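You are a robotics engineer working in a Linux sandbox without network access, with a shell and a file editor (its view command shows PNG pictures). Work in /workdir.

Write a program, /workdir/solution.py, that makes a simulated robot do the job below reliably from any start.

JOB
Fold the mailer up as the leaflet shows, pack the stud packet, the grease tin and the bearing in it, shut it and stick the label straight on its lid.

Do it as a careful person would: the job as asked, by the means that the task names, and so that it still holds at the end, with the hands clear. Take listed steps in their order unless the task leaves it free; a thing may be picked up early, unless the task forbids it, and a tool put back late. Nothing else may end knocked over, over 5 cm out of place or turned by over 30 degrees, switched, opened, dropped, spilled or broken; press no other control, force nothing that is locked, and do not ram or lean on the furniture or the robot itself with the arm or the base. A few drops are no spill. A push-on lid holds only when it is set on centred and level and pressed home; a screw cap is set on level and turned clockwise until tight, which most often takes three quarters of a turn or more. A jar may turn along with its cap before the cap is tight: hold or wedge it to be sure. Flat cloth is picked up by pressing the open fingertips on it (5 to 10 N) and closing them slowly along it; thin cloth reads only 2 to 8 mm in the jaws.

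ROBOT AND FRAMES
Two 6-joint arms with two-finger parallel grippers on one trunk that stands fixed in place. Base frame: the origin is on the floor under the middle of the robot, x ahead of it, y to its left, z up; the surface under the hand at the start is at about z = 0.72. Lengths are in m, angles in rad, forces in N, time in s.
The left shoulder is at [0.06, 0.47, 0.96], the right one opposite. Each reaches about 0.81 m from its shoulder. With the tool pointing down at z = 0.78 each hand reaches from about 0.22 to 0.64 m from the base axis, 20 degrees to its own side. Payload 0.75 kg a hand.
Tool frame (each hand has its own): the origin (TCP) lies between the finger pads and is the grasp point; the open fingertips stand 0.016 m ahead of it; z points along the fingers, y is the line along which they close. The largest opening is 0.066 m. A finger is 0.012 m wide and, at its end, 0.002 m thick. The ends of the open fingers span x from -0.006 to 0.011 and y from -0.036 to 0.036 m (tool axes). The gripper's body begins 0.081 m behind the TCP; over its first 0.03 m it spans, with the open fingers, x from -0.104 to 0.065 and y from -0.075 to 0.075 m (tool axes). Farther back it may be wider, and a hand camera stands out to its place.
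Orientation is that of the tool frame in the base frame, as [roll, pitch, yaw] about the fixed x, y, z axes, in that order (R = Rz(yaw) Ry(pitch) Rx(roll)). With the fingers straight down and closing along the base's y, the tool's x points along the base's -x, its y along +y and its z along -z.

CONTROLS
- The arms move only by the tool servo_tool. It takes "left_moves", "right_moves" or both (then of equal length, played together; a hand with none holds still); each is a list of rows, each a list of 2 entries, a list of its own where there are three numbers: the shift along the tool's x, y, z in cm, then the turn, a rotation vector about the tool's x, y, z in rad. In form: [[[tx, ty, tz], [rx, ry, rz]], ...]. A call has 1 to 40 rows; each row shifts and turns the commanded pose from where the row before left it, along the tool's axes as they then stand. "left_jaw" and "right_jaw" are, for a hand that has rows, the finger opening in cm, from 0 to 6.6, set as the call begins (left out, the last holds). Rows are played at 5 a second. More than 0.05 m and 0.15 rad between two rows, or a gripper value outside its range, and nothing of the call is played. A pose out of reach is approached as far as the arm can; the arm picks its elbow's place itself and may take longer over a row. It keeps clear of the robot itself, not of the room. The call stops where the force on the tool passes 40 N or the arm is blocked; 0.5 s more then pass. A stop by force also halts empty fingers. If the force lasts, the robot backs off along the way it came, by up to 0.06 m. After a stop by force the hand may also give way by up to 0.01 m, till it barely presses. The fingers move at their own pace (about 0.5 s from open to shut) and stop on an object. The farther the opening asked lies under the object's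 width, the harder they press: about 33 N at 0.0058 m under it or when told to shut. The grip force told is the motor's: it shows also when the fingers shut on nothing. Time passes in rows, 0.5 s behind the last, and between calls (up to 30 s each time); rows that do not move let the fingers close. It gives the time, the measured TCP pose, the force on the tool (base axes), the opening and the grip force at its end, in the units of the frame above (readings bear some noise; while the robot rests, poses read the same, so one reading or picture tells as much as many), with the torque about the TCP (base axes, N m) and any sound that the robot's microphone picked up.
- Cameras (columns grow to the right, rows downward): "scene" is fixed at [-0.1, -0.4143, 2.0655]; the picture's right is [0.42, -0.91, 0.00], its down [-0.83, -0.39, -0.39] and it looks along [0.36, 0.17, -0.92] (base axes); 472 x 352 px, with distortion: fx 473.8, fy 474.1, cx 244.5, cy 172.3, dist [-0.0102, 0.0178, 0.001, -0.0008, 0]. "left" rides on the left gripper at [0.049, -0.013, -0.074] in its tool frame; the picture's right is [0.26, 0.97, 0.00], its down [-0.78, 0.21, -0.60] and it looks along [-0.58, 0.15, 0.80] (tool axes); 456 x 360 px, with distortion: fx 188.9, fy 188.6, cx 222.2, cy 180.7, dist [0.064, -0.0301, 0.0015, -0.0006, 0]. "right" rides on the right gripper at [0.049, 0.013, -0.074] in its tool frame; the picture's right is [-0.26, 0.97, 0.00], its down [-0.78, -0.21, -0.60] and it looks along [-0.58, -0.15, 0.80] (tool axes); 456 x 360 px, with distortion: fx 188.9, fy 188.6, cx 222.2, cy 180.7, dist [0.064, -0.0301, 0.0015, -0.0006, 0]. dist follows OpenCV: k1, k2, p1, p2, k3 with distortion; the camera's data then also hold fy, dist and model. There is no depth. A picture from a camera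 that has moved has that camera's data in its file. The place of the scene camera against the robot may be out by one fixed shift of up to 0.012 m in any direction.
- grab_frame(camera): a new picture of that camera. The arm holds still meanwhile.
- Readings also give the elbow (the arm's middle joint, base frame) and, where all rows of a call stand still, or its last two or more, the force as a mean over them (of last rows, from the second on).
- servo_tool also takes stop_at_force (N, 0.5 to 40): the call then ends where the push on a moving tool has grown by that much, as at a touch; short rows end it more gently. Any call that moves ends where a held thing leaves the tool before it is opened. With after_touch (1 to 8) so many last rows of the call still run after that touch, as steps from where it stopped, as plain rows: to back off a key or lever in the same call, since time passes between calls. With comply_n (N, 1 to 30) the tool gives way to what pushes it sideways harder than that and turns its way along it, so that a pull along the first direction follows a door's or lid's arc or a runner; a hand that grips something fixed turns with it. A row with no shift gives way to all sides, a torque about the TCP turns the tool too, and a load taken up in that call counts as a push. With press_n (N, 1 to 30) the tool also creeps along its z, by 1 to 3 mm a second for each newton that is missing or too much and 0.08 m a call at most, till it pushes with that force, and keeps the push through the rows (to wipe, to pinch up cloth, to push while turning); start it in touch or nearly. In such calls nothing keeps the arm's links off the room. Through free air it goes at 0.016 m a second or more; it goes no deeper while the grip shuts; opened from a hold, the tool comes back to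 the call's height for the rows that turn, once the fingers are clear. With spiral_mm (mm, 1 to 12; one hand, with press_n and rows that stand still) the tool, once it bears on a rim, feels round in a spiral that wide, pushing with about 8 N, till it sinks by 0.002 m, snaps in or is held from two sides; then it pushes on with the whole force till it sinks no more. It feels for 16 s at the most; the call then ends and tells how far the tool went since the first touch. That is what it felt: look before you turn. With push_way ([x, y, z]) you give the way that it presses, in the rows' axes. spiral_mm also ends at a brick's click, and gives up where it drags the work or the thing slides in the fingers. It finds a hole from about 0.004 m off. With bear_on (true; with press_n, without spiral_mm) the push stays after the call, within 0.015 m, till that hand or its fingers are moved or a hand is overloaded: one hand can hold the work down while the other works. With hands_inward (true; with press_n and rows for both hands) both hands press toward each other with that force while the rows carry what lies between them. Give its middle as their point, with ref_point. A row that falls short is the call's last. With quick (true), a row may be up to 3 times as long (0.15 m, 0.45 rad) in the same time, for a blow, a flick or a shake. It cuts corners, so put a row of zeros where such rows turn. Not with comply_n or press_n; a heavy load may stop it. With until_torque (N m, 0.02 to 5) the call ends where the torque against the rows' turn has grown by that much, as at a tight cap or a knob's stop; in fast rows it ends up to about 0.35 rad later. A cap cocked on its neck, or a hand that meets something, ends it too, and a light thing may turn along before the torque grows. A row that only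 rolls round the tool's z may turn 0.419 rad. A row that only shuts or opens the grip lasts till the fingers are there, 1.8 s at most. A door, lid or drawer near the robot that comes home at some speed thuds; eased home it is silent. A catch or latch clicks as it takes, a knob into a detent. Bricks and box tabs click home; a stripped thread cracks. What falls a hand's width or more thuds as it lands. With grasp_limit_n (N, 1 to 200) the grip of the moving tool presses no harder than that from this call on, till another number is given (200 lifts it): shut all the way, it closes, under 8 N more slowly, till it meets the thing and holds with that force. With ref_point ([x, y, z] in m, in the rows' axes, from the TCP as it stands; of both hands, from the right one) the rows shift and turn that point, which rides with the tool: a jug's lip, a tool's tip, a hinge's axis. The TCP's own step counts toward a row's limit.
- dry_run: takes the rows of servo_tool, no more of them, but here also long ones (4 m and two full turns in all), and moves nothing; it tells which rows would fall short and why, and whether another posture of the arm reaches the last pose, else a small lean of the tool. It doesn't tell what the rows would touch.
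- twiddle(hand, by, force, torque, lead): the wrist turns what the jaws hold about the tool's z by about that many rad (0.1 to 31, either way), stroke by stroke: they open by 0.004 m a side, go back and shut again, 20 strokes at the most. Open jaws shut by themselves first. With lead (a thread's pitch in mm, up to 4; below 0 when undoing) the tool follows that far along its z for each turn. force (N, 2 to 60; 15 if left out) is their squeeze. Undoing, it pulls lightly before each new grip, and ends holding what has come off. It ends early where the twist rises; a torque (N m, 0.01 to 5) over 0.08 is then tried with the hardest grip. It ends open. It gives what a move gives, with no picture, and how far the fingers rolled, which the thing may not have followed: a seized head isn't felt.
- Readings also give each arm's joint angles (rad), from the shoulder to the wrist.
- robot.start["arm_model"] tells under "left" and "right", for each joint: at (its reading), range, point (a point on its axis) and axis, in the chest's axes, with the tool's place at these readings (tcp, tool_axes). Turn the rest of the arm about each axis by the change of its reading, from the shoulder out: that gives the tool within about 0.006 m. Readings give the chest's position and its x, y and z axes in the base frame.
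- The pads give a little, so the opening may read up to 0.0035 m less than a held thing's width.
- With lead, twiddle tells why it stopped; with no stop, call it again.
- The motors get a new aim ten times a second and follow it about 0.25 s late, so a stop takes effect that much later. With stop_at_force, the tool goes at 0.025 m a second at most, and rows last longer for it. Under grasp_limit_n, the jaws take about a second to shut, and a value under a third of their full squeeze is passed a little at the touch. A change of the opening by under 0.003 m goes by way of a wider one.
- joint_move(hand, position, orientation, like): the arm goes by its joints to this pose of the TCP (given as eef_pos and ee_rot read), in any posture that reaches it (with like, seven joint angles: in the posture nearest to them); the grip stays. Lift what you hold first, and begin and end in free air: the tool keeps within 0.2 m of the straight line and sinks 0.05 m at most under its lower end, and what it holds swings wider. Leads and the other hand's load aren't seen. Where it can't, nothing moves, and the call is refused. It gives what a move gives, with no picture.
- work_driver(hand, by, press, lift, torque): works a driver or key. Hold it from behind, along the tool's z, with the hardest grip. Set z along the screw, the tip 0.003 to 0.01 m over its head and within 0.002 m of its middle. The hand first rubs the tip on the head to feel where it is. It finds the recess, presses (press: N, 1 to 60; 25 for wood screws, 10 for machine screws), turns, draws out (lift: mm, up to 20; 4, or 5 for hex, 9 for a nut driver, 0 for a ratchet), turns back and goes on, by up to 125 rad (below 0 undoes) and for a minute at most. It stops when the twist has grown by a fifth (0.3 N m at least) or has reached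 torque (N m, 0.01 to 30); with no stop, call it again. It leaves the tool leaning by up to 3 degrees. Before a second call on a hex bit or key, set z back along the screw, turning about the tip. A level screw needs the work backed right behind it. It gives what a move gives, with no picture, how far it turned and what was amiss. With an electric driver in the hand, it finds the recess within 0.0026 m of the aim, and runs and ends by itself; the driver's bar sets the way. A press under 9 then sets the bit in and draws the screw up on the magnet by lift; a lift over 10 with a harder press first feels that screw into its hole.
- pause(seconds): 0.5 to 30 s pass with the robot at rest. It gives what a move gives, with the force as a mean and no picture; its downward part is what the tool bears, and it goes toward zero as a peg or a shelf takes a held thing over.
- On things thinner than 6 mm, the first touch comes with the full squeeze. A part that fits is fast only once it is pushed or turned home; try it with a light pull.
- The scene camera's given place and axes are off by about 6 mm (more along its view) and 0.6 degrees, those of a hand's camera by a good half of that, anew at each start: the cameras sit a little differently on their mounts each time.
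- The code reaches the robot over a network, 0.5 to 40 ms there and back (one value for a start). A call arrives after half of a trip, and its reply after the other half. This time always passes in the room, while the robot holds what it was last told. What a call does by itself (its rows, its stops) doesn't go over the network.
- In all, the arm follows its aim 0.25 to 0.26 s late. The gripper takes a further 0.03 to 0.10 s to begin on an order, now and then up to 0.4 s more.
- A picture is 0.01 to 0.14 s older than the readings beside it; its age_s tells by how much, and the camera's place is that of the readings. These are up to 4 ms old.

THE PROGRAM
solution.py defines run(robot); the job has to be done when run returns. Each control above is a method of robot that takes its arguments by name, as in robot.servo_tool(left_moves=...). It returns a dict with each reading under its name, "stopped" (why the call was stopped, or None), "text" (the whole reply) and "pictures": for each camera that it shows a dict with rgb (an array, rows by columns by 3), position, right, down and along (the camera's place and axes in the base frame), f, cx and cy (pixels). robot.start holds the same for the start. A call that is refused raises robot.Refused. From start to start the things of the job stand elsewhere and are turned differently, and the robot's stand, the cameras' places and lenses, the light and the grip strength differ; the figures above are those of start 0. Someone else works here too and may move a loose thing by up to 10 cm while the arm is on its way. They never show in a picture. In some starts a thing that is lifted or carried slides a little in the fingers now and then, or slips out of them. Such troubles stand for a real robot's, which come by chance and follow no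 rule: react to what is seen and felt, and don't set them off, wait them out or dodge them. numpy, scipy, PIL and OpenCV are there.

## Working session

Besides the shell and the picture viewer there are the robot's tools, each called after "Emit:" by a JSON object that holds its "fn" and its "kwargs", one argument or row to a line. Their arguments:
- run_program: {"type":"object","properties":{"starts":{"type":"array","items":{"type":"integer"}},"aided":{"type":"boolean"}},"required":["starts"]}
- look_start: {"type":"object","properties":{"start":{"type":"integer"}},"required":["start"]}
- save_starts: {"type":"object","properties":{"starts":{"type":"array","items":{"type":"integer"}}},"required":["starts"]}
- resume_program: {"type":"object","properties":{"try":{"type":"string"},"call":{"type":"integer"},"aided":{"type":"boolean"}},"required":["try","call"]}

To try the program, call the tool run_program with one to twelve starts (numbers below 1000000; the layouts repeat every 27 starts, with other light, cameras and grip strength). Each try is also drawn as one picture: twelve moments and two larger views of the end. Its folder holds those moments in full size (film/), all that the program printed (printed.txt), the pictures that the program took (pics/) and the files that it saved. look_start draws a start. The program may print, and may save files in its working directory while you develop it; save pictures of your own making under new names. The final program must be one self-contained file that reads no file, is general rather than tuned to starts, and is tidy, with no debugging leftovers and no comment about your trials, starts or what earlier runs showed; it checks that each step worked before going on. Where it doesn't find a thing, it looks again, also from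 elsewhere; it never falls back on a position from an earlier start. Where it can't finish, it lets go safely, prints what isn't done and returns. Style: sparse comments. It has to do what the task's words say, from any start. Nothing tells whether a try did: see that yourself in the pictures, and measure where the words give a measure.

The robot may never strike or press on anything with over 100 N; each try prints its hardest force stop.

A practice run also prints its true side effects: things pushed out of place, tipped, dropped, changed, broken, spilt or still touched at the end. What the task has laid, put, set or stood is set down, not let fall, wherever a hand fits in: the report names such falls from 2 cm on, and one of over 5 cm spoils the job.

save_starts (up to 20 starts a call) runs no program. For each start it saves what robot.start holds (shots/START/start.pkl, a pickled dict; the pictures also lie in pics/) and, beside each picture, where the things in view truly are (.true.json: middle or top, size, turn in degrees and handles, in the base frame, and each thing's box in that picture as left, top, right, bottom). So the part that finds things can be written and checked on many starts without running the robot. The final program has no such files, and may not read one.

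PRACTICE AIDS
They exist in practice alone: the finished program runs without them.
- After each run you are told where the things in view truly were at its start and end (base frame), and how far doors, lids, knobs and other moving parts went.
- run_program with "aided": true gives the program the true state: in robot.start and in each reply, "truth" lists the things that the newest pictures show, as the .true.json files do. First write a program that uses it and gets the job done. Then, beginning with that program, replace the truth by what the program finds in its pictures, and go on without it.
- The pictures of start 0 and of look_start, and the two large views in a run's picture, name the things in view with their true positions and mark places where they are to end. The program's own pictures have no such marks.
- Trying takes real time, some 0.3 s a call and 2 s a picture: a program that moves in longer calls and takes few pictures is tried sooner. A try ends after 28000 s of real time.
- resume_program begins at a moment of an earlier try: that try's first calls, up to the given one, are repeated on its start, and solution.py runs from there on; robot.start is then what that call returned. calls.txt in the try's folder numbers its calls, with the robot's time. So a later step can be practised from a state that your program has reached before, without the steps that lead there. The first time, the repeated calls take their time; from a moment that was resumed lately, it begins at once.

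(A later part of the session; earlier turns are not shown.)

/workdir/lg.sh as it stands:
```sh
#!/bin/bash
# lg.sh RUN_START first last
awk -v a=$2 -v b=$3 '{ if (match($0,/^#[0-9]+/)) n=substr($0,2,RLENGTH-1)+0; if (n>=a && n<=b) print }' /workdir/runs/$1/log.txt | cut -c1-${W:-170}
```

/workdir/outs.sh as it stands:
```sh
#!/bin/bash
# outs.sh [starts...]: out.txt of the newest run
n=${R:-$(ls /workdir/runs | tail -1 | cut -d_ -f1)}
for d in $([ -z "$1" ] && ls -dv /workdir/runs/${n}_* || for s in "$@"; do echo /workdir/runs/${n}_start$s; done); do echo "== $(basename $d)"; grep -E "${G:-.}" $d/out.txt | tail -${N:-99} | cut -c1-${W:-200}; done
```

Emit:
{"fn": "run_program", "kwargs": {
  "starts": [1,3,11,2,13,25,4,5,9,17],
  "aided": true
}}

```text
start 1: the program ran to its end; ended at 1316 s after 723 calls; force stops 1, the hardest at 41 N; side effects: none; picture: runs/082_start1/film.png
truly, at the start (base frame, m): mailer middle [0.423, -0.119, 0.721], turned 144.0 degrees; stud packet middle [0.329, 0.122, 0.728], turned 27.0 degrees; mailer inside top [0.421, -0.122, 0.723], turned 144.0 degrees; grease tin middle [0.534, 0.143, 0.728], turned 141.0 degrees; bearing middle [0.527, 0.051, 0.728], turned 105.0 degrees; label middle [0.251, -0.434, 0.795], turned -124.0 degrees; mailer left back ear middle [0.463, -0.247, 0.721], turned to 0.0 degrees (shut 90.0, open 0.0); mailer left lid wing middle [0.409, -0.309, 0.721], turned to 0.0 degrees (shut 90.0, open 0.0); mailer left wall top middle [0.547, -0.208, 0.721], turned to -0.0 degrees (shut 90.0, open 0.0); mailer left outer wall middle [0.52, -0.188, 0.721], turned to -0.0 degrees (shut 90.0, open 0.0); mailer left inner wall middle [0.574, -0.227, 0.721], turned to -0.0 degrees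 (shut 90.0, open 0.0); mailer back wall middle [0.375, -0.185, 0.721], turned to -0.0 degrees (shut 90.0, open 0.0); mailer lid middle [0.328, -0.251, 0.721], turned to -0.0 degrees (shut 90.0, open 0.0); leaflet middle [0.553, -0.529, 0.863], turned -87.0 degrees; mailer tuck flap middle [0.284, -0.313, 0.721], turned to -0.0 degrees (shut 90.0, open 0.0); mailer left front ear middle [0.558, -0.116, 0.721], turned to -0.0 degrees (shut 90.0, open 0.0)
truly, at the end (base frame, m): label middle [0.346, 0.051, 0.782], turned 92.0 degrees; mailer right wall top middle [0.346, -0.013, 0.783], turned to 87.7 degrees (shut 90.0, open 0.0); mailer left wall top middle [0.34, 0.157, 0.783], turned to 88.6 degrees (shut 90.0, open 0.0); mailer right outer wall middle [0.346, -0.017, 0.752], turned to 89.5 degrees (shut 90.0, open 0.0); mailer left outer wall middle [0.34, 0.16, 0.752], turned to 89.5 degrees (shut 90.0, open 0.0); mailer right inner wall middle [0.346, -0.01, 0.753], turned to 91.6 degrees (shut 90.0, open 0.0); mailer right lid wing middle [0.347, -0.003, 0.758], turned to 94.8 degrees (shut 90.0, open 0.0); mailer left inner wall middle [0.341, 0.153, 0.753], turned to 90.7 degrees (shut 90.0, open 0.0); mailer left lid wing middle [0.342, 0.147, 0.758], turned to 94.8 degrees (shut 90.0, open 0.0); mailer lid middle [0.343, 0.072, 0.78], turned to 91.4 degrees (shut 90.0, open 0.0); mailer back wall middle [0.394, 0.073, 0.752], turned to 91.2 degrees (shut 90.0, open 0.0); mailer front wall middle [0.29, 0.07, 0.752], turned to 87.6 degrees (shut 90.0, open 0.0); spacer bush middle [0.308, 0.5, 0.731], turned -90.0 degrees; punch plate middle [0.208, 0.51, 0.746], turned -90.0 degrees; spacer bush middle [0.308, 0.57, 0.731], turned -90.0 degrees; label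 feeder middle [0.288, -0.46, 0.757], turned -124.0 degrees
truly, parts that move: mailer left back ear turns from 90 (shut) to 0 (open) degrees: 0 at the start, -4 to 162.9 on the way, 89.5 at the end; mailer left lid wing turns from 90 (shut) to 0 (open) degrees: 0 at the start, -16.8 to 172 on the way, 94.8 at the end; mailer left wall top turns from 90 (shut) to 0 (open) degrees: -0 at the start, -0.2 to 92 on the way, 88.6 at the end; mailer left outer wall turns from 90 (shut) to 0 (open) degrees: -0 at the start, -0.1 to 90.9 on the way, 89.5 at the end; mailer left inner wall turns from 90 (shut) to 0 (open) degrees: -0 at the start, -0 to 109.5 on the way, 90.7 at the end; mailer back wall turns from 90 (shut) to 0 (open) degrees: -0 at the start, -0.1 to 91.3 on the way, 91.2 at the end; mailer lid turns from 90 (shut) to 0 (open) degrees: -0 at the start, -2.9 to 91.4 on the way, 91.4 at the end; mailer tuck flap turns from 90 (shut) to 0 (open) degrees: -0 at the start, -0 to 121.8 on the way, 88.1 at the end

start 3: the program ran to its end; ended at 1231 s after 695 calls; force stops 0; side effects: none; picture: runs/082_start3/film.png
truly, at the start (base frame, m): mailer middle [0.33, -0.152, 0.721], turned -88.0 degrees; stud packet middle [0.259, 0.191, 0.728], turned -110.0 degrees; mailer inside top [0.334, -0.152, 0.723], turned -88.0 degrees; grease tin middle [0.545, 0.089, 0.728], turned 156.0 degrees; bearing middle [0.472, 0.043, 0.728], turned 2.0 degrees; label middle [0.25, -0.481, 0.795], turned -111.0 degrees; mailer left inner wall middle [0.325, 0.034, 0.721], turned to -0.0 degrees (shut 90.0, open 0.0); mailer left wall top middle [0.326, 0.001, 0.721], turned to -0.0 degrees (shut 90.0, open 0.0); mailer left outer wall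 middle [0.327, -0.033, 0.721], turned to -0.0 degrees (shut 90.0, open 0.0); mailer left back ear middle [0.408, -0.042, 0.721], turned to 0.0 degrees (shut 90.0, open 0.0); mailer right back ear middle [0.414, -0.257, 0.721], turned to 0.0 degrees (shut 90.0, open 0.0); mailer left front ear middle [0.246, -0.047, 0.721], turned to -0.0 degrees (shut 90.0, open 0.0); mailer right lid wing middle [0.495, -0.246, 0.721], turned to 0.0 degrees (shut 90.0, open 0.0); mailer right outer wall middle [0.334, -0.271, 0.721], turned to -0.0 degrees (shut 90.0, open 0.0); mailer right wall top middle [0.335, -0.305, 0.721], turned to -0.0 degrees (shut 90.0, open 0.0); leaflet middle [0.575, -0.486, 0.863], turned -101.0 degrees
truly, at the end (base frame, m): label middle [0.335, 0.041, 0.781], turned 90.0 degrees; mailer right wall top middle [0.336, -0.024, 0.783], turned to 88.0 degrees (shut 90.0, open 0.0); mailer left wall top middle [0.336, 0.147, 0.783], turned to 88.3 degrees (shut 90.0, open 0.0); mailer right outer wall middle [0.336, -0.027, 0.752], turned to 89.5 degrees (shut 90.0, open 0.0); mailer left outer wall middle [0.336, 0.15, 0.752], turned to 89.5 degrees (shut 90.0, open 0.0); mailer right inner wall middle [0.336, -0.02, 0.753], turned to 91.3 degrees (shut 90.0, open 0.0); mailer right lid wing middle [0.343, -0.013, 0.758], turned to 94.8 degrees (shut 90.0, open 0.0); mailer left inner wall middle [0.336, 0.143, 0.753], turned to 91.0 degrees (shut 90.0, open 0.0); mailer left lid wing middle [0.344, 0.137, 0.758], turned to 94.9 degrees (shut 90.0, open 0.0); mailer left front ear middle [0.306, 0.147, 0.751], turned to 89.4 degrees (shut 90.0, open 0.0); mailer lid middle [0.342, 0.062, 0.78], turned to 97.4 degrees (shut 90.0, open 0.0); mailer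 tuck flap middle [0.29, 0.062, 0.751], turned to 81.5 degrees (shut 90.0, open 0.0); mailer front wall middle [0.283, 0.062, 0.752], turned to 88.4 degrees (shut 90.0, open 0.0); mailer back wall middle [0.39, 0.062, 0.752], turned to 85.2 degrees (shut 90.0, open 0.0); spacer bush middle [0.358, 0.5, 0.731], turned -90.0 degrees; punch plate middle [0.258, 0.51, 0.746], turned -90.0 degrees
truly, parts that move: mailer left inner wall turns from 90 (shut) to 0 (open) degrees: -0 at the start, -0 to 111.2 on the way, 91 at the end; mailer left wall top turns from 90 (shut) to 0 (open) degrees: -0 at the start, -0.3 to 91.8 on the way, 88.3 at the end; mailer left outer wall turns from 90 (shut) to 0 (open) degrees: -0 at the start, -0.3 to 90.8 on the way, 89.5 at the end; mailer left back ear turns from 90 (shut) to 0 (open) degrees: 0 at the start, -4.2 to 161 on the way, 89.4 at the end; mailer right back ear turns from 90 (shut) to 0 (open) degrees: 0 at the start, -4.2 to 159.9 on the way, 89.4 at the end; mailer left front ear turns from 90 (shut) to 0 (open) degrees: -0 at the start, -10.5 to 172 on the way, 89.4 at the end; mailer right lid wing turns from 90 (shut) to 0 (open) degrees: 0 at the start, -8 to 172 on the way, 94.8 at the end; mailer right outer wall turns from 90 (shut) to 0 (open) degrees: -0 at the start, -3 to 90.5 on the way, 89.5 at the end

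start 11: the program ran to its end; ended at 1265 s after 730 calls; force stops 0; side effects: none; picture: runs/082_start11/film.png
truly, at the start (base frame, m): mailer middle [0.298, -0.155, 0.721], turned -79.0 degrees; stud packet middle [0.469, 0.091, 0.728], turned -17.0 degrees; mailer inside top [0.302, -0.154, 0.723], turned -79.0 degrees; grease tin middle [0.242, 0.089, 0.728], turned 3.0 degrees; bearing middle [0.426, 0.19, 0.728], turned -135.0 degrees; label middle [0.31, -0.472, 0.795], turned -117.0 degrees; mailer right wall top middle [0.326, -0.305, 0.721], turned to -0.0 degrees (shut 90.0, open 0.0); mailer right inner wall middle [0.332, -0.337, 0.721], turned to -0.0 degrees (shut 90.0, open 0.0); mailer right outer wall middle [0.32, -0.272, 0.721], turned to -0.0 degrees (shut 90.0, open 0.0); mailer right back ear middle [0.397, -0.245, 0.721], turned to 0.0 degrees (shut 90.0, open 0.0); mailer right front ear middle [0.239, -0.275, 0.721], turned to -0.0 degrees (shut 90.0, open 0.0); mailer right lid wing middle [0.476, -0.222, 0.721], turned to 0.0 degrees (shut 90.0, open 0.0); label feeder middle [0.35, -0.493, 0.757], turned -117.0 degrees; mailer back wall middle [0.379, -0.139, 0.721], turned to -0.0 degrees (shut 90.0, open 0.0); leaflet middle [0.564, -0.476, 0.863], turned -80.0 degrees; mailer front wall middle [0.218, -0.17, 0.721], turned to 0.0 degrees (shut 90.0, open 0.0)
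truly, at the end (base frame, m): label middle [0.339, 0.047, 0.781], turned -88.0 degrees; mailer right wall top middle [0.339, -0.018, 0.783], turned to 88.9 degrees (shut 90.0, open 0.0); mailer left wall top middle [0.334, 0.153, 0.783], turned to 88.1 degrees (shut 90.0, open 0.0); mailer right outer wall middle [0.339, -0.021, 0.752], turned to 89.5 degrees (shut 90.0, open 0.0); mailer left outer wall middle [0.334, 0.156, 0.752], turned to 89.5 degrees (shut 90.0, open 0.0); mailer right inner wall middle [0.339, -0.014, 0.753], turned to 90.4 degrees (shut 90.0, open 0.0); mailer left inner wall middle [0.334, 0.149, 0.753], turned to 91.2 degrees (shut 90.0, open 0.0); mailer left back ear middle [0.366, 0.154, 0.753], turned to 89.4 degrees (shut 90.0, open 0.0); mailer right front ear middle [0.308, -0.018, 0.752], turned to 89.4 degrees (shut 90.0, open 0.0); mailer right back ear middle [0.371, -0.017, 0.753], turned to 89.4 degrees (shut 90.0, open 0.0); mailer right lid wing middle [0.348, -0.007, 0.758], turned to 94.8 degrees (shut 90.0, open 0.0); mailer left lid wing middle [0.344, 0.143, 0.758], turned to 94.8 degrees (shut 90.0, open 0.0); mailer left front ear middle [0.303, 0.152, 0.752], turned to 89.4 degrees (shut 90.0, open 0.0); mailer lid middle [0.345, 0.068, 0.78], turned to 99.3 degrees (shut 90.0, open 0.0); mailer tuck flap middle [0.292, 0.066, 0.751], turned to 79.3 degrees (shut 90.0, open 0.0); mailer back wall middle [0.391, 0.069, 0.752], turned to 83.3 degrees (shut 90.0, open 0.0)
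truly, parts that move: mailer right wall top turns from 90 (shut) to 0 (open) degrees: -0 at the start, -0.5 to 98.5 on the way, 88.9 at the end; mailer right inner wall turns from 90 (shut) to 0 (open) degrees: -0 at the start, -0 to 107.4 on the way, 90.4 at the end; mailer right outer wall turns from 90 (shut) to 0 (open) degrees: -0 at the start, -2 to 90.5 on the way, 89.5 at the end; mailer right back ear turns from 90 (shut) to 0 (open) degrees: 0 at the start, -4.1 to 156.4 on the way, 89.4 at the end; mailer right front ear turns from 90 (shut) to 0 (open) degrees: -0 at the start, -11.6 to 172 on the way, 89.4 at the end; mailer right lid wing turns from 90 (shut) to 0 (open) degrees: 0 at the start, -4.2 to 172 on the way, 94.8 at the end; mailer back wall turns from 90 (shut) to 0 (open) degrees: -0 at the start, -0 to 91.3 on the way, 83.3 at the end; mailer front wall turns from 90 (shut) to 0 (open) degrees: 0 at the start, 0 to 140.5 on the way, 86.2 at the end

start 2: the program ran to its end; ended at 1165 s after 654 calls; force stops 0; side effects: none; picture: runs/082_start2/film.png
truly, at the start (base frame, m): mailer middle [0.304, -0.015, 0.721], turned -96.0 degrees; stud packet middle [0.252, 0.296, 0.728], turned -146.0 degrees; mailer inside top [0.308, -0.015, 0.723], turned -96.0 degrees; grease tin middle [0.475, 0.259, 0.728], turned -122.0 degrees; bearing middle [0.42, 0.137, 0.728], turned 145.0 degrees; label middle [0.411, -0.496, 0.795], turned -84.0 degrees; mailer right back ear middle [0.373, -0.131, 0.721], turned to 0.0 degrees (shut 90.0, open 0.0); mailer right lid wing middle [0.455, -0.131, 0.721], turned to 0.0 degrees (shut 90.0, open 0.0); mailer right wall top middle [0.288, -0.167, 0.721], turned to -0.0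 degrees (shut 90.0, open 0.0); mailer right inner wall middle [0.284, -0.2, 0.721], turned to -0.0 degrees (shut 90.0, open 0.0); mailer right outer wall middle [0.291, -0.133, 0.721], turned to -0.0 degrees (shut 90.0, open 0.0); mailer back wall middle [0.386, -0.024, 0.721], turned to -0.0 degrees (shut 90.0, open 0.0); mailer left inner wall middle [0.324, 0.17, 0.721], turned to -0.0 degrees (shut 90.0, open 0.0); mailer lid middle [0.466, -0.032, 0.721], turned to -0.0 degrees (shut 90.0, open 0.0); mailer left wall top middle [0.321, 0.137, 0.721], turned to -0.0 degrees (shut 90.0, open 0.0); mailer right front ear middle [0.213, -0.113, 0.721], turned to -0.0 degrees (shut 90.0, open 0.0)
truly, at the end (base frame, m): label middle [0.344, 0.033, 0.782], turned -90.0 degrees; mailer left wall top middle [0.342, 0.14, 0.783], turned to 88.3 degrees (shut 90.0, open 0.0); mailer right wall top middle [0.342, -0.03, 0.782], turned to 94.5 degrees (shut 90.0, open 0.0); mailer left outer wall middle [0.342, 0.144, 0.752], turned to 89.5 degrees (shut 90.0, open 0.0); mailer right outer wall middle [0.343, -0.033, 0.752], turned to 89.6 degrees (shut 90.0, open 0.0); mailer left inner wall middle [0.342, 0.137, 0.753], turned to 91.0 degrees (shut 90.0, open 0.0); mailer left lid wing middle [0.344, 0.13, 0.758], turned to 94.9 degrees (shut 90.0, open 0.0); mailer right lid wing middle [0.344, -0.02, 0.758], turned to 93.4 degrees (shut 90.0, open 0.0); mailer right inner wall middle [0.342, -0.026, 0.752], turned to 84.8 degrees (shut 90.0, open 0.0); mailer lid middle [0.343, 0.055, 0.78], turned to 91.6 degrees (shut 90.0, open 0.0); mailer back wall middle [0.393, 0.055, 0.752], turned to 91.0 degrees (shut 90.0, open 0.0); mailer tuck flap middle [0.294, 0.055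, 0.751], turned to 87.8 degrees (shut 90.0, open 0.0); mailer front wall middle [0.288, 0.055, 0.752], turned to 85.0 degrees (shut 90.0, open 0.0); spacer bush middle [0.358, 0.5, 0.731], turned -90.0 degrees; punch plate middle [0.258, 0.51, 0.746], turned -90.0 degrees; spacer bush middle [0.358, 0.57, 0.731], turned -90.0 degrees
truly, parts that move: mailer right back ear turns from 90 (shut) to 0 (open) degrees: 0 at the start, -5.6 to 160.7 on the way, 89.5 at the end; mailer right lid wing turns from 90 (shut) to 0 (open) degrees: 0 at the start, -5 to 172 on the way, 93.4 at the end; mailer right wall top turns from 90 (shut) to 0 (open) degrees: -0 at the start, -0.6 to 98.6 on the way, 94.5 at the end; mailer right inner wall turns from 90 (shut) to 0 (open) degrees: -0 at the start, -0 to 105.9 on the way, 84.8 at the end; mailer right outer wall turns from 90 (shut) to 0 (open) degrees: -0 at the start, -2.1 to 90.5 on the way, 89.6 at the end; mailer back wall turns from 90 (shut) to 0 (open) degrees: -0 at the start, -0 to 91.3 on the way, 91 at the end; mailer left inner wall turns from 90 (shut) to 0 (open) degrees: -0 at the start, -0 to 111 on the way, 91 at the end; mailer lid turns from 90 (shut) to 0 (open) degrees: -0 at the start, -2.5 to 91.7 on the way, 91.6 at the end

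start 13: the program ran to its end; ended at 1159 s after 651 calls; force stops 0; side effects: none; picture: runs/082_start13/film.png
truly, at the start (base frame, m): mailer middle [0.292, -0.054, 0.721], turned -95.0 degrees; stud packet middle [0.295, 0.303, 0.728], turned 55.0 degrees; mailer inside top [0.296, -0.054, 0.723], turned -95.0 degrees; grease tin middle [0.346, 0.212, 0.728], turned 116.0 degrees; bearing middle [0.482, 0.184, 0.728], turned 22.0 degrees; label middle [0.421, -0.383, 0.795], turned -94.0 degrees; mailer back wall middle [0.373, -0.061, 0.721], turned to -0.0 degrees (shut 90.0, open 0.0); mailer right back ear middle [0.362, -0.168, 0.721], turned to 0.0 degrees (shut 90.0, open 0.0); mailer right outer wall middle [0.281, -0.172, 0.721], turned to -0.0 degrees (shut 90.0, open 0.0); mailer right wall top middle [0.278, -0.206, 0.721], turned to -0.0 degrees (shut 90.0, open 0.0); mailer right lid wing middle [0.445, -0.167, 0.721], turned to 0.0 degrees (shut 90.0, open 0.0); mailer lid middle [0.453, -0.068, 0.721], turned to -0.0 degrees (shut 90.0, open 0.0); mailer front wall middle [0.21, -0.047, 0.721], turned to 0.0 degrees (shut 90.0, open 0.0); mailer right front ear middle [0.202, -0.154, 0.721], turned to -0.0 degrees (shut 90.0, open 0.0); mailer right inner wall middle [0.275, -0.239, 0.721], turned to -0.0 degrees (shut 90.0, open 0.0); mailer left back ear middle [0.381, 0.046, 0.721], turned to 0.0 degrees (shut 90.0, open 0.0)
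truly, at the end (base frame, m): mailer middle [0.346, 0.059, 0.721], turned -90.0 degrees; label middle [0.347, 0.037, 0.782], turned -90.0 degrees; mailer left wall top middle [0.346, 0.144, 0.783], turned to 90.2 degrees (shut 90.0, open 0.0); mailer right wall top middle [0.345, -0.026, 0.783], turned to 89.5 degrees (shut 90.0, open 0.0); mailer left outer wall middle [0.346, 0.148, 0.752], turned to 89.5 degrees (shut 90.0, open 0.0); mailer right outer wall middle [0.345, -0.029, 0.752], turned to 89.5 degrees (shut 90.0, open 0.0); mailer left lid wing middle [0.347, 0.135, 0.758], turned to 93.8 degrees (shut 90.0, open 0.0); mailer left inner wall middle [0.346, 0.14, 0.753], turned to 89.1 degrees (shut 90.0, open 0.0); mailer right inner wall middle [0.345, -0.022, 0.753], turned to 89.8 degrees (shut 90.0, open 0.0); mailer right lid wing middle [0.347, -0.016, 0.758], turned to 94.9 degrees (shut 90.0, open 0.0); mailer lid middle [0.346, 0.059, 0.78], turned to 91.4 degrees (shut 90.0, open 0.0); mailer back wall middle [0.397, 0.059, 0.752], turned to 91.2 degrees (shut 90.0, open 0.0); mailer tuck flap middle [0.297, 0.059, 0.751], turned to 88.1 degrees (shut 90.0, open 0.0); mailer front wall middle [0.293, 0.059, 0.752], turned to 87.0 degrees (shut 90.0, open 0.0); staking punch middle [0.443, 0.486, 0.757], turned -90.0 degrees; label feeder middle [0.466, -0.385, 0.757], turned -94.0 degrees
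truly, parts that move: mailer back wall turns from 90 (shut) to 0 (open) degrees: -0 at the start, -0.1 to 91.3 on the way, 91.2 at the end; mailer right back ear turns from 90 (shut) to 0 (open) degrees: 0 at the start, -4.1 to 158 on the way, 89.5 at the end; mailer right outer wall turns from 90 (shut) to 0 (open) degrees: -0 at the start, -2.6 to 90.5 on the way, 89.5 at the end; mailer right wall top turns from 90 (shut) to 0 (open) degrees: -0 at the start, -0.5 to 98.5 on the way, 89.5 at the end; mailer right lid wing turns from 90 (shut) to 0 (open) degrees: 0 at the start, -5.3 to 172 on the way, 94.9 at the end; mailer lid turns from 90 (shut) to 0 (open) degrees: -0 at the start, -3 to 91.4 on the way, 91.4 at the end; mailer front wall turns from 90 (shut) to 0 (open) degrees: 0 at the start, 0 to 140.5 on the way, 87 at the end; mailer right front ear turns from 90 (shut) to 0 (open) degrees: -0 at the start, -11.8 to 172 on the way, 89.5 at the end

start 25: the program ran to its end; ended at 1235 s after 712 calls; force stops 1, the hardest at 47 N; side effects: none; picture: runs/082_start25/film.png
truly, at the start (base frame, m): mailer middle [0.341, -0.088, 0.721], turned -121.0 degrees; stud packet middle [0.311, 0.148, 0.728], turned -71.0 degrees; mailer inside top [0.344, -0.09, 0.723], turned -121.0 degrees; grease tin middle [0.562, 0.012, 0.728], turned 122.0 degrees; bearing middle [0.427, 0.239, 0.728], turned -169.0 degrees; label middle [0.389, -0.446, 0.795], turned -71.0 degrees; mailer right lid wing middle [0.428, -0.257, 0.721], turned to 0.0 degrees (shut 90.0, open 0.0); label feeder middle [0.432, -0.431, 0.757], turned -71.0 degrees; mailer right back ear middle [0.354, -0.222, 0.721], turned to 0.0 degrees (shut 90.0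, open 0.0); mailer lid middle [0.48, -0.172, 0.721], turned to -0.0 degrees (shut 90.0, open 0.0); mailer tuck flap middle [0.545, -0.212, 0.721], turned to -0.0 degrees (shut 90.0, open 0.0); mailer back wall middle [0.411, -0.131, 0.721], turned to -0.0 degrees (shut 90.0, open 0.0); mailer right outer wall middle [0.279, -0.19, 0.721], turned to -0.0 degrees (shut 90.0, open 0.0); mailer right wall top middle [0.262, -0.219, 0.721], turned to -0.0 degrees (shut 90.0, open 0.0); mailer right inner wall middle [0.245, -0.247, 0.721], turned to -0.0 degrees (shut 90.0, open 0.0); mailer left front ear middle [0.327, 0.046, 0.721], turned to -0.0 degrees (shut 90.0, open 0.0)
truly, at the end (base frame, m): mailer middle [0.336, 0.061, 0.721], turned -90.0 degrees; label middle [0.414, -0.28, 0.721], turned 159.0 degrees; mailer lid middle [0.336, 0.061, 0.78], turned to 91.5 degrees (shut 90.0, open 0.0); mailer left wall top middle [0.335, 0.147, 0.783], turned to 88.5 degrees (shut 90.0, open 0.0); mailer right wall top middle [0.336, -0.024, 0.783], turned to 89.1 degrees (shut 90.0, open 0.0); mailer left lid wing middle [0.336, 0.137, 0.758], turned to 93.3 degrees (shut 90.0, open 0.0); mailer back wall middle [0.386, 0.062, 0.752], turned to 91.2 degrees (shut 90.0, open 0.0); mailer tuck flap middle [0.287, 0.061, 0.751], turned to 88.0 degrees (shut 90.0, open 0.0); mailer front wall middle [0.283, 0.061, 0.752], turned to 87.5 degrees (shut 90.0, open 0.0); mailer left inner wall middle [0.335, 0.143, 0.753], turned to 90.9 degrees (shut 90.0, open 0.0); mailer right inner wall middle [0.336, -0.02, 0.753], turned to 90.2 degrees (shut 90.0, open 0.0); mailer right outer wall middle [0.336, -0.027, 0.752], turned to 89.5 degrees (shut 90.0, open 0.0); leaflet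 middle [0.627, -0.512, 0.863], turned -90.0 degrees; label feeder middle [0.431, -0.431, 0.757], turned -71.0 degrees; staking punch middle [0.443, 0.482, 0.757], turned -90.0 degrees
truly, parts that move: mailer right lid wing turns from 90 (shut) to 0 (open) degrees: 0 at the start, -4.8 to 172 on the way, 94.9 at the end; mailer right back ear turns from 90 (shut) to 0 (open) degrees: 0 at the start, -4 to 160 on the way, 89.5 at the end; mailer lid turns from 90 (shut) to 0 (open) degrees: -0 at the start, -3 to 91.5 on the way, 91.5 at the end; mailer tuck flap turns from 90 (shut) to 0 (open) degrees: -0 at the start, -0 to 123.4 on the way, 88 at the end; mailer back wall turns from 90 (shut) to 0 (open) degrees: -0 at the start, -0 to 91.3 on the way, 91.2 at the end; mailer right outer wall turns from 90 (shut) to 0 (open) degrees: -0 at the start, -4.9 to 90.5 on the way, 89.5 at the end; mailer right wall top turns from 90 (shut) to 0 (open) degrees: -0 at the start, -0.4 to 98.4 on the way, 89.1 at the end; mailer right inner wall turns from 90 (shut) to 0 (open) degrees: -0 at the start, -0 to 108.4 on the way, 90.2 at the end

start 4: the program ran to its end; ended at 1149 s after 650 calls; force stops 0; side effects: none; picture: runs/082_start4/film.png
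truly, at the start (base frame, m): mailer middle [0.336, -0.071, 0.721], turned -78.0 degrees; stud packet middle [0.468, 0.229, 0.728], turned 14.0 degrees; mailer inside top [0.34, -0.07, 0.723], turned -78.0 degrees; grease tin middle [0.414, 0.144, 0.728], turned -103.0 degrees; bearing middle [0.295, 0.293, 0.728], turned 21.0 degrees; label middle [0.331, -0.43, 0.795], turned -107.0 degrees; mailer left inner wall middle [0.298, 0.11, 0.721], turned to -0.0 degrees (shut 90.0, open 0.0); mailer left wall top middle [0.305, 0.078, 0.721], turned to -0.0 degrees (shut 90.0, open 0.0); mailer left back ear middle [0.393, 0.051, 0.721], turned to 0.0 degrees (shut 90.0, open 0.0); mailer left outer wall middle [0.312, 0.045, 0.721], turned to -0.0 degrees (shut 90.0, open 0.0); mailer left lid wing middle [0.475, 0.06, 0.721], turned to 0.0 degrees (shut 90.0, open 0.0); mailer front wall middle [0.257, -0.088, 0.721], turned to 0.0 degrees (shut 90.0, open 0.0); mailer right outer wall middle [0.361, -0.188, 0.721], turned to -0.0 degrees (shut 90.0, open 0.0); mailer right front ear middle [0.28, -0.193, 0.721], turned to -0.0 degrees (shut 90.0, open 0.0); mailer back wall middle [0.417, -0.054, 0.721], turned to -0.0 degrees (shut 90.0, open 0.0); mailer right wall top middle [0.368, -0.221, 0.721], turned to -0.0 degrees (shut 90.0, open 0.0)
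truly, at the end (base frame, m): label middle [0.342, 0.04, 0.783], turned -90.0 degrees; mailer right wall top middle [0.34, -0.025, 0.783], turned to 90.2 degrees (shut 90.0, open 0.0); mailer left wall top middle [0.341, 0.145, 0.783], turned to 90.1 degrees (shut 90.0, open 0.0); mailer right outer wall middle [0.34, -0.028, 0.752], turned to 89.6 degrees (shut 90.0, open 0.0); mailer left outer wall middle [0.341, 0.149, 0.752], turned to 89.5 degrees (shut 90.0, open 0.0); mailer right inner wall middle [0.34, -0.021, 0.753], turned to 89.1 degrees (shut 90.0, open 0.0); mailer left lid wing middle [0.342, 0.136, 0.758], turned to 93.5 degrees (shut 90.0, open 0.0); mailer left inner wall middle [0.341, 0.142, 0.753], turned to 89.2 degrees (shut 90.0, open 0.0); mailer right lid wing middle [0.341, -0.015, 0.758], turned to 94.8 degrees (shut 90.0, open 0.0); mailer lid middle [0.341, 0.06, 0.78], turned to 91.5 degrees (shut 90.0, open 0.0); staking punch middle [0.443, 0.436, 0.757], turned -90.0 degrees; mailer back wall middle [0.391, 0.06, 0.752], turned to 91.2 degrees (shut 90.0, open 0.0); mailer front wall middle [0.288, 0.06, 0.752], turned to 88.5 degrees (shut 90.0, open 0.0); spacer bush middle [0.358, 0.5, 0.731], turned -90.0 degrees; punch plate middle [0.258, 0.51, 0.746], turned -90.0 degrees; label feeder middle [0.375, -0.442, 0.757], turned -108.0 degrees
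truly, parts that move: mailer left inner wall turns from 90 (shut) to 0 (open) degrees: -0 at the start, -0 to 114.1 on the way, 89.2 at the end; mailer left wall top turns from 90 (shut) to 0 (open) degrees: -0 at the start, -0.5 to 93.8 on the way, 90.1 at the end; mailer left back ear turns from 90 (shut) to 0 (open) degrees: 0 at the start, -4.9 to 162.9 on the way, 89.5 at the end; mailer left outer wall turns from 90 (shut) to 0 (open) degrees: -0 at the start, -0.1 to 90.7 on the way, 89.5 at the end; mailer left lid wing turns from 90 (shut) to 0 (open) degrees: 0 at the start, -16.4 to 172 on the way, 93.5 at the end; mailer front wall turns from 90 (shut) to 0 (open) degrees: 0 at the start, 0 to 141.4 on the way, 88.5 at the end; mailer right outer wall turns from 90 (shut) to 0 (open) degrees: -0 at the start, -2.9 to 90.5 on the way, 89.6 at the end; mailer right front ear turns from 90 (shut) to 0 (open) degrees: -0 at the start, -13.6 to 172 on the way, 89.7 at the end

start 5: the program ran to its end; ended at 1558 s after 1154 calls; force stops 0; side effects: none; picture: runs/082_start5/film.png
truly, at the start (base frame, m): mailer middle [0.392, -0.089, 0.721], turned -123.0 degrees; stud packet middle [0.583, -0.002, 0.728], turned 4.0 degrees; mailer inside top [0.395, -0.092, 0.723], turned -123.0 degrees; grease tin middle [0.401, 0.13, 0.728], turned -134.0 degrees; bearing middle [0.351, 0.267, 0.728], turned -124.0 degrees; label middle [0.344, -0.453, 0.795], turned -81.0 degrees; mailer right lid wing middle [0.476, -0.261, 0.721], turned to 0.0 degrees (shut 90.0, open 0.0); mailer right back ear middle [0.402, -0.223, 0.721], turned to 0.0 degrees (shut 90.0, open 0.0); mailer left front ear middle [0.382, 0.045, 0.721], turned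 to -0.0 degrees (shut 90.0, open 0.0); label feeder middle [0.389, -0.447, 0.757], turned -81.0 degrees; mailer right wall top middle [0.31, -0.218, 0.721], turned to -0.0 degrees (shut 90.0, open 0.0); mailer right outer wall middle [0.328, -0.19, 0.721], turned to -0.0 degrees (shut 90.0, open 0.0); mailer right inner wall middle [0.292, -0.246, 0.721], turned to -0.0 degrees (shut 90.0, open 0.0); mailer lid middle [0.529, -0.177, 0.721], turned to -0.0 degrees (shut 90.0, open 0.0); mailer back wall middle [0.461, -0.134, 0.721], turned to -0.0 degrees (shut 90.0, open 0.0); mailer front wall middle [0.323, -0.045, 0.721], turned to 0.0 degrees (shut 90.0, open 0.0)
truly, at the end (base frame, m): mailer middle [0.392, -0.089, 0.721], turned -123.0 degrees; stud packet middle [0.583, -0.002, 0.728], turned 2.0 degrees; mailer inside top [0.395, -0.092, 0.723], turned -123.0 degrees; grease tin middle [0.578, 0.412, 0.728], turned 74.0 degrees; bearing middle [0.578, 0.347, 0.728], turned -129.0 degrees; label middle [0.344, -0.453, 0.795], turned -81.0 degrees; staking punch middle [0.443, 0.436, 0.757], turned -90.0 degrees; staking punch middle [0.443, 0.482, 0.757], turned -90.0 degrees; mailer left inner wall middle [0.492, 0.067, 0.721], turned to -0.0 degrees (shut 90.0, open 0.0); mailer right inner wall middle [0.292, -0.246, 0.721], turned to -0.0 degrees (shut 90.0, open 0.0); label feeder middle [0.389, -0.447, 0.757], turned -81.0 degrees; mailer right wall top middle [0.31, -0.218, 0.721], turned to -0.0 degrees (shut 90.0, open 0.0); mailer left front ear middle [0.382, 0.045, 0.721], turned to -0.0 degrees (shut 90.0, open 0.0); mailer left wall top middle [0.474, 0.04, 0.721], turned to -0.0 degrees (shut 90.0, open 0.0); mailer right back ear middle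 [0.402, -0.223, 0.721], turned to 0.0 degrees (shut 90.0, open 0.0); mailer right outer wall middle [0.328, -0.19, 0.721], turned to -0.0 degrees (shut 90.0, open 0.0)
truly, parts that move: mailer right lid wing turns from 90 (shut) to 0 (open) degrees: 0 at the start, 0 to 0 on the way, 0 at the end; mailer right back ear turns from 90 (shut) to 0 (open) degrees: 0 at the start, 0 to 0 on the way, 0 at the end; mailer left front ear turns from 90 (shut) to 0 (open) degrees: -0 at the start, -0 to -0 on the way, -0 at the end; mailer right wall top turns from 90 (shut) to 0 (open) degrees: -0 at the start, -0 to -0 on the way, -0 at the end; mailer right outer wall turns from 90 (shut) to 0 (open) degrees: -0 at the start, -0 to -0 on the way, -0 at the end; mailer right inner wall turns from 90 (shut) to 0 (open) degrees: -0 at the start, -0 to -0 on the way, -0 at the end; mailer lid turns from 90 (shut) to 0 (open) degrees: -0 at the start, -0 to -0 on the way, -0 at the end; mailer back wall turns from 90 (shut) to 0 (open) degrees: -0 at the start, -0 to -0 on the way, -0 at the end

start 9: the program ran to its end; ended at 1284 s after 759 calls; force stops 4, the hardest at 55 N; side effects: none; picture: runs/082_start9/film.png
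truly, at the start (base frame, m): mailer middle [0.283, -0.18, 0.721], turned -84.0 degrees; stud packet middle [0.425, 0.023, 0.728], turned -99.0 degrees; mailer inside top [0.287, -0.18, 0.723], turned -84.0 degrees; grease tin middle [0.339, 0.132, 0.728], turned 145.0 degrees; bearing middle [0.504, 0.061, 0.728], turned 37.0 degrees; label middle [0.357, -0.501, 0.795], turned -96.0 degrees; label feeder middle [0.402, -0.505, 0.757], turned -96.0 degrees; mailer right back ear middle [0.374, -0.279, 0.721], turned to 0.0 degrees (shut 90.0, open 0.0); mailer right lid wing middle [0.455, -0.263, 0.721], turned to 0.0 degrees (shut 90.0, open 0.0); mailer right inner wall middle [0.302, -0.365, 0.721], turned to -0.0 degrees (shut 90.0, open 0.0); mailer right wall top middle [0.298, -0.332, 0.721], turned to -0.0 degrees (shut 90.0, open 0.0); mailer right outer wall middle [0.295, -0.298, 0.721], turned to -0.0 degrees (shut 90.0, open 0.0); leaflet middle [0.569, -0.597, 0.863], turned -88.0 degrees; mailer lid middle [0.445, -0.164, 0.721], turned to -0.0 degrees (shut 90.0, open 0.0); mailer back wall middle [0.365, -0.172, 0.721], turned to -0.0 degrees (shut 90.0, open 0.0); mailer left inner wall middle [0.265, 0.005, 0.721], turned to -0.0 degrees (shut 90.0, open 0.0)
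truly, at the end (base frame, m): label middle [0.342, 0.044, 0.782], turned -91.0 degrees; mailer left wall top middle [0.342, 0.15, 0.782], turned to 91.5 degrees (shut 90.0, open 0.0); mailer right wall top middle [0.342, -0.02, 0.782], turned to 91.6 degrees (shut 90.0, open 0.0); staking punch middle [0.392, 0.336, 0.757], turned -125.0 degrees; mailer left outer wall middle [0.342, 0.153, 0.752], turned to 89.5 degrees (shut 90.0, open 0.0); mailer right outer wall middle [0.342, -0.024, 0.752], turned to 89.5 degrees (shut 90.0, open 0.0); mailer left lid wing middle [0.343, 0.141, 0.758], turned to 93.2 degrees (shut 90.0, open 0.0); mailer left inner wall middle [0.342, 0.146, 0.753], turned to 87.8 degrees (shut 90.0, open 0.0); mailer right inner wall middle [0.342, -0.016, 0.753], turned to 87.8 degrees (shut 90.0, open 0.0); mailer right lid wing middle [0.344, -0.01, 0.758], turned to 94.6 degrees (shut 90.0, open 0.0); staking punch middle [0.393, 0.382, 0.757], turned -90.0 degrees; spacer bush middle [0.308, 0.4, 0.731], turned -90.0 degrees; staking punch middle [0.393, 0.428, 0.757], turned -90.0 degrees; mailer lid middle [0.343, 0.065, 0.78], turned to 91.5 degrees (shut 90.0, open 0.0); mailer back wall middle [0.393, 0.065, 0.752], turned to 91.1 degrees (shut 90.0, open 0.0); mailer tuck flap middle [0.293, 0.065, 0.751], turned to 87.9 degrees (shut 90.0, open 0.0)
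truly, parts that move: mailer right back ear turns from 90 (shut) to 0 (open) degrees: 0 at the start, -5.3 to 152.2 on the way, 89.5 at the end; mailer right lid wing turns from 90 (shut) to 0 (open) degrees: 0 at the start, -8.9 to 172 on the way, 94.6 at the end; mailer right inner wall turns from 90 (shut) to 0 (open) degrees: -0 at the start, -0 to 106.4 on the way, 87.8 at the end; mailer right wall top turns from 90 (shut) to 0 (open) degrees: -0 at the start, -0.5 to 97.7 on the way, 91.6 at the end; mailer right outer wall turns from 90 (shut) to 0 (open) degrees: -0 at the start, -0.1 to 90.4 on the way, 89.5 at the end; mailer lid turns from 90 (shut) to 0 (open) degrees: -0 at the start, -4 to 91.6 on the way, 91.5 at the end; mailer back wall turns from 90 (shut) to 0 (open) degrees: -0 at the start, -0 to 91.3 on the way, 91.1 at the end; mailer left inner wall turns from 90 (shut) to 0 (open) degrees: -0 at the start, -0 to 106.6 on the way, 87.8 at the end

start 17: the program ran to its end; ended at 1204 s after 697 calls; force stops 0; side effects: none; picture: runs/082_start17/film.png
truly, at the start (base frame, m): mailer middle [0.369, -0.2, 0.721], turned -89.0 degrees; stud packet middle [0.451, 0.027, 0.728], turned 17.0 degrees; mailer inside top [0.373, -0.2, 0.723], turned -89.0 degrees; grease tin middle [0.234, 0.06, 0.728], turned -100.0 degrees; bearing middle [0.361, 0.221, 0.728], turned -126.0 degrees; label middle [0.313, -0.519, 0.795], turned -108.0 degrees; mailer right wall top middle [0.372, -0.353, 0.721], turned to -0.0 degrees (shut 90.0, open 0.0); mailer right inner wall middle [0.373, -0.386, 0.721], turned to -0.0 degrees (shut 90.0, open 0.0); mailer right outer wall middle [0.372, -0.319, 0.721], turned to -0.0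 degrees (shut 90.0, open 0.0); mailer right front ear middle [0.291, -0.309, 0.721], turned to -0.0 degrees (shut 90.0, open 0.0); label feeder middle [0.357, -0.533, 0.757], turned -108.0 degrees; mailer right back ear middle [0.452, -0.306, 0.721], turned to 0.0 degrees (shut 90.0, open 0.0); mailer left inner wall middle [0.366, -0.014, 0.721], turned to -0.0 degrees (shut 90.0, open 0.0); mailer front wall middle [0.288, -0.201, 0.721], turned to 0.0 degrees (shut 90.0, open 0.0); mailer left wall top middle [0.367, -0.047, 0.721], turned to -0.0 degrees (shut 90.0, open 0.0); mailer left outer wall middle [0.367, -0.081, 0.721], turned to -0.0 degrees (shut 90.0, open 0.0)
truly, at the end (base frame, m): label middle [0.335, 0.045, 0.781], turned -89.0 degrees; mailer right wall top middle [0.336, -0.019, 0.782], turned to 91.4 degrees (shut 90.0, open 0.0); mailer left wall top middle [0.334, 0.152, 0.782], turned to 91.8 degrees (shut 90.0, open 0.0); mailer right outer wall middle [0.336, -0.022, 0.752], turned to 89.5 degrees (shut 90.0, open 0.0); mailer left outer wall middle [0.334, 0.155, 0.752], turned to 89.5 degrees (shut 90.0, open 0.0); mailer right inner wall middle [0.336, -0.015, 0.753], turned to 87.9 degrees (shut 90.0, open 0.0); mailer right front ear middle [0.305, -0.019, 0.752], turned to 89.4 degrees (shut 90.0, open 0.0); mailer right lid wing middle [0.344, -0.009, 0.758], turned to 94.5 degrees (shut 90.0, open 0.0); mailer left inner wall middle [0.334, 0.148, 0.753], turned to 87.6 degrees (shut 90.0, open 0.0); mailer left lid wing middle [0.341, 0.142, 0.758], turned to 94.7 degrees (shut 90.0, open 0.0); mailer left front ear middle [0.302, 0.151, 0.752], turned to 89.4 degrees (shut 90.0, open 0.0); mailer lid middle [0.342, 0.067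, 0.78], turned to 97.3 degrees (shut 90.0, open 0.0); mailer back wall middle [0.389, 0.067, 0.752], turned to 85.3 degrees (shut 90.0, open 0.0); mailer front wall middle [0.281, 0.066, 0.752], turned to 85.5 degrees (shut 90.0, open 0.0); spacer bush middle [0.308, 0.45, 0.731], turned -90.0 degrees; punch plate middle [0.208, 0.46, 0.746], turned -90.0 degrees
truly, parts that move: mailer right wall top turns from 90 (shut) to 0 (open) degrees: -0 at the start, -0.5 to 97.9 on the way, 91.4 at the end; mailer right inner wall turns from 90 (shut) to 0 (open) degrees: -0 at the start, -0 to 106.4 on the way, 87.9 at the end; mailer right outer wall turns from 90 (shut) to 0 (open) degrees: -0 at the start, -3 to 90.5 on the way, 89.5 at the end; mailer right front ear turns from 90 (shut) to 0 (open) degrees: -0 at the start, -13.4 to 172 on the way, 89.4 at the end; mailer right back ear turns from 90 (shut) to 0 (open) degrees: 0 at the start, -5.3 to 160.1 on the way, 89.4 at the end; mailer left inner wall turns from 90 (shut) to 0 (open) degrees: -0 at the start, -0 to 110.6 on the way, 87.6 at the end; mailer front wall turns from 90 (shut) to 0 (open) degrees: 0 at the start, 0 to 141.3 on the way, 85.5 at the end; mailer left wall top turns from 90 (shut) to 0 (open) degrees: -0 at the start, -0.5 to 94.8 on the way, 91.8 at the end
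```

```bash
cd /workdir; G='RECOVER|EXC|DONE|!#|label#|again' N=9 W=210 ./outs.sh | sed 's/\[0\.[0-9]*, 0\.[0-9]*\]//'
```

```text
== 082_start1
  !#133 stopped in row 7 (right hand): the force on the tool passed its limit at 41 N (the readings are from after the stop); the commanded pose is now the me
RECOVER#133 Failed('stopped in row 7 (right hand): the force on the tool passed its limit at 41 N (the readings are from after the stop); the commanded pose is no ['slide:75']
  again#525 grease tin (570 444 0)
  again#531 grease tin (568 442 0)
label#686 [-1.1 -0.5  0.7] la(18 -2 79 181)t24 
label#698 [-0.1  2.5 -0.7] la(21 2 62 180)t3 
label#719 [ 0.   2.5 -0.7] la(21 2 62 180)t3 
DONE
== 082_start2
  again#45 grease tin (470 178 0)
label#617 [ 0.7  0.4 -0.1] la(21 -1 79 -1)t24 
label#629 [ 0.7  2.9 -1.2] la(22 1 62 0)t3 
label#650 [ 0.9  2.6 -1.1] la(22 2 62 0)t3 
DONE
== 082_start3
  again#58 bearing (471 44 0)
  again#65 bearing (548 48 0)
label#658 [0.6 0.4 1.3] la(21 -1 78 182)t24 
label#670 [-0.7  0.3 -0.5] la(21 -2 62 180)t3 
label#691 [-0.3  0.8 -0.3] la(21 -1 61 180)t3 
DONE
== 082_start4
label#613 [-0.1  0.5 -1.4] la(19 0 77 -2)t24 
label#625 [ 0.6  3.  -0.3] la(20 2 63 0)t3 
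label#646 [ 0.9  2.8 -0.4] la(20 2 63 0)t3 
DONE
== 082_start5
  again#1059 stud packet (580 -12 0)
  again#1072 stud packet (576 -12 0)
  again#1085 stud packet (576 -12 0)
  again#1098 stud packet (580 -12 0)
  again#1111 stud packet (576 -12 0)
  again#1124 stud packet (580 -12 0)
  again#1137 stud packet (578 -12 0)
RECOVER#1137 Failed("the stud packet isn't where it was seen") ['clear_table:164', 'park:96', 'park:137', 'pick:110']
EXC Failed('there is no room to fold the mailer') [('run', 5), ('prepare', 7), ('clear_table', 168)]
== 082_start9
RECOVER#373 Failed('stopped in row 18 (left hand): the force on the tool passed its limit at 48 N (the readings are from after the stop); the commanded pose is no ['in_place:101', 'step:370', 'roll_side:318']
  !#400 stopped in row 17 (left hand): the force on the tool passed its limit at 55 N (the readings are from after the stop); the commanded pose is now the me
RECOVER#400 Failed('stopped in row 17 (left hand): the force on the tool passed its limit at 55 N (the readings are from after the stop); the commanded pose is no ['in_place:101', 'step:370', 'roll_side:318']
  !#637 stopped in row 1 (left hand): the held thing left the tool; the commanded pose is now the measured one
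RECOVER#637 Failed('stopped in row 1 (left hand): the held thing left the tool; the commanded pose is now the measured one') ['lower_lid:454', 'settle:330']
label#722 [ 0.1  1.7 -0.9] la(20 0 78 -2)t24 
label#734 [-0.2  2.1 -1.6] la(21 0 62 -1)t3 
label#755 [-0.5  1.7 -1.5] la(21 0 62 -1)t3 
DONE
== 082_start11
  again#61 stud packet (558 108 340)
  !#505 stopped in row 18 (left hand): the held thing left the tool; the commanded pose is now the measured one
RECOVER#506 Failed('stopped in row 18 (left hand): the held thing left the tool; the commanded pose is now the measured one') ['in_place:101', 'put_in:192', 'bear:116']
  again#527 bearing (525 288 0)
label#693 [ 0.8  0.4 -1.7] la(20 -2 78 -3)t23 
label#705 [ 0.1  1.4 -0.7] la(21 0 62 0)t2 
label#726 [ 0.3  3.6 -0.7] la(21 2 61 0)t3 
DONE
== 082_start13
label#614 [-1.3  0.9 -0.6] la(20 0 77 -1)t24 
label#626 [ 0.   2.4 -0.5] la(22 1 62 0)t3 
label#647 [ 0.1  2.4 -0.5] la(22 1 62 0)t3 
DONE
== 082_start17
  again#48 bearing (312 266 0)
label#660 [ 0.2 -0.5 -1.5] la(20 -1 79 -3)t23 
label#672 [ 0.4  1.1 -0.8] la(22 0 62 0)t3 
label#693 [ 0.3  0.9 -0.7] la(22 0 61 0)t3 
DONE
== 082_start25
label#657 [-0.8  1.8  0.2] la(20 0 75 0)t23 
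label#669 None la(397 12 197 170)t111 
label#676 None la(341 78 1 249)t1 
RECOVER#676 Failed("the label isn't in the fingers") ['lay_label:95']
label#688 None la(341 78 1 249)t1 
  !#701 stopped in row 16 (right hand): the force on the tool passed its limit at 47 N (the readings are from after the stop); the commanded pose is now the m
RECOVER#701 Failed('stopped in row 16 (right hand): the force on the tool passed its limit at 47 N (the readings are from after the stop); the commanded pose is n ['lay_label:87', 'peel:56', 'measure_label:30',
label#712 None la(341 78 1 249)t1 
EXC Failed("the label isn't on the lid") [('run', 5), ('label', 121), ('achieve', 177)]
```

```bash
cd /workdir; W=150 ./lg.sh 082_start25 641 666; echo; W=130 ./lg.sh 082_start11 694 712;  grep -h "bw=" runs/082_start{3,17}/log.txt | awk -F'[# ]' '$2>620' | cut -c1-120
```

```text
#641 R(506 38 150) e(1 2 0) F(-1 -4 -1) M(0 0 0) 
notice label (387 -444 -72) (-4 2 -1) (0.83)
#644 R(538 30 93) e(1 2 0) F(1 1 2) o18 M(0 0 0) 
#645 R(538 30 93) e(0 0 0) F(2 3 -2) o18 M(0 0 0) 
#646 R(538 30 77) e(0 0 -1) F(-3 -4 3) o18 M(0 0 0) 
#647 R(529 27 77) e(1 0 0) F(2 5 -3) o18 M(0 0 0) 
#648 R(529 27 77) e(1 -1 4) F(2 -1 4) M(0 0 0) 
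#649 R(529 27 92) e(-1 -2 -1) F(0 2 -3) M(0 0 0) 
#650 R(525 36 157) e(1 1 0) F(0 -1 -3) M(0 0 0) 
#651 R(205 -31 172) e(0 0 -2) F(2 -2 2) M(0 0 0) 
#652 L(-60 0 130) e(0 0 0) F(-4 -3 1) R(35 -31 86) e(1 -1 -2) F(3 -2 3) M(0 0 0) 
#653 R(35 -31 86) e(-1 -1 -1) F(2 -3 2) M(0 0 0) 
#654 R(35 -31 86) e(0 -1 -1) F(-3 2 -2) M(0 0 0) 
#655 R(35 -31 86) e(1 0 -2) F(-2 2 -4) M(0 0 0) 
#656 L(-60 0 130) e(0 1 1) F(-4 -2 0) M(0 0 0) 
label#657 [-0.8  1.8  0.2] la(20 0 75 0)t23 [0.783, 0.807]
#658 R(38 -33 82) e(0 1 0) F(-1 2 1) M(0 0 0) 
#659 R(38 -33 70) e(1 2 0) F(3 -2 2) M(0 0 0) 
#660 L(2 -1 92) e(-1 1 -1) F(1 0 1) M(0 0 0) 
#661 L(2 -1 62) e(-1 1 1) F(-3 -1 17) M(0 0 0) 
#662 R(38 -33 73) e(1 -1 -2) F(-3 2 -4) o8 M(0 0 0) 
#663 R(63 -33 73) e(1 -1 -2) F(-2 2 -4) o8 M(0 0 0) 
#664 R(188 -33 152) e(1 1 -1) F(-2 3 -3) o8 M(0 0 0) 
#665 L(2 -1 77) e(-1 0 -2) F(0 0 -3) M(0 0 0) 
#666 R(360 -8 200) e(0 1 0) F(4 -3 -1) o8 M(0 0 0) 

#694 R(37 -33 82) e(0 0 0) F(3 -4 2) M(0 0 1) 
#695 R(37 -33 70) e(0 0 1) F(2 -3 4) M(0 0 1) 
#696 L(2 -1 92) e(-1 1 0) F(1 0 2) M(0 0 1) 
#697 L(2 -1 62) e(-1 2 0) F(-2 -1 13) M(0 0 1) 
#698 R(37 -33 73) e(1 0 -1) F(-3 3 -5) o8 M(0 0 1) 
#699 R(62 -33 73) e(0 0 0) F(-3 2 -3) o8 M(0 0 1) 
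#700 R(187 -33 152) e(-1 1 0) F(-2 3 -3) o8 M(0 0 1) 
#701 L(2 -1 77) e(-1 3 -1) F(0 -1 -3) M(-1 -1 1) 
#702 R(363 -11 200) e(0 0 3) F(2 -3 -2) o8 M(-1 -1 1) 
#703 L(-10 0 140) e(0 1 0) F(-4 -2 0) M(-1 -1 1) 
#704 L(-10 0 140) e(0 1 0) F(-4 -3 0) M(-1 -1 1) 
label#705 [ 0.1  1.4 -0.7] la(21 0 62 0)t2 [0.779, 0.784]
#706 L(3 -1 76) e(0 2 0) F(-4 -3 1) M(-1 -1 1) 
#707 L(3 -1 76) e(-1 1 -2) F(0 0 -3) M(-1 -1 1) 
#708 L(3 -1 76) e(-1 1 -1) F(-1 1 -3) o32 M(-1 -1 1) 
#709 L(3 -1 76) e(0 0 -1) F(0 1 -2) o32 M(-1 -1 1) 
#710 L(3 -1 76) e(-1 1 -1) F(-1 1 -2) o62 M(-1 -1 1) 
#711 L(3 -1 76) e(0 1 -2) F(0 1 -2) o62 M(-1 -1 1) 
#712 L(20 -1 76) e(0 1 0) F(-5 -3 1) M(-1 -1 1) 
#628 L(0 68 45) e(-4 3 -3) F(-7 -6 2) M(-1 0 0) bw=86 
#633 L(0 68 45) e(2 -1 2) F(-3 -3 2) M(0 0 1) bw=86 
```

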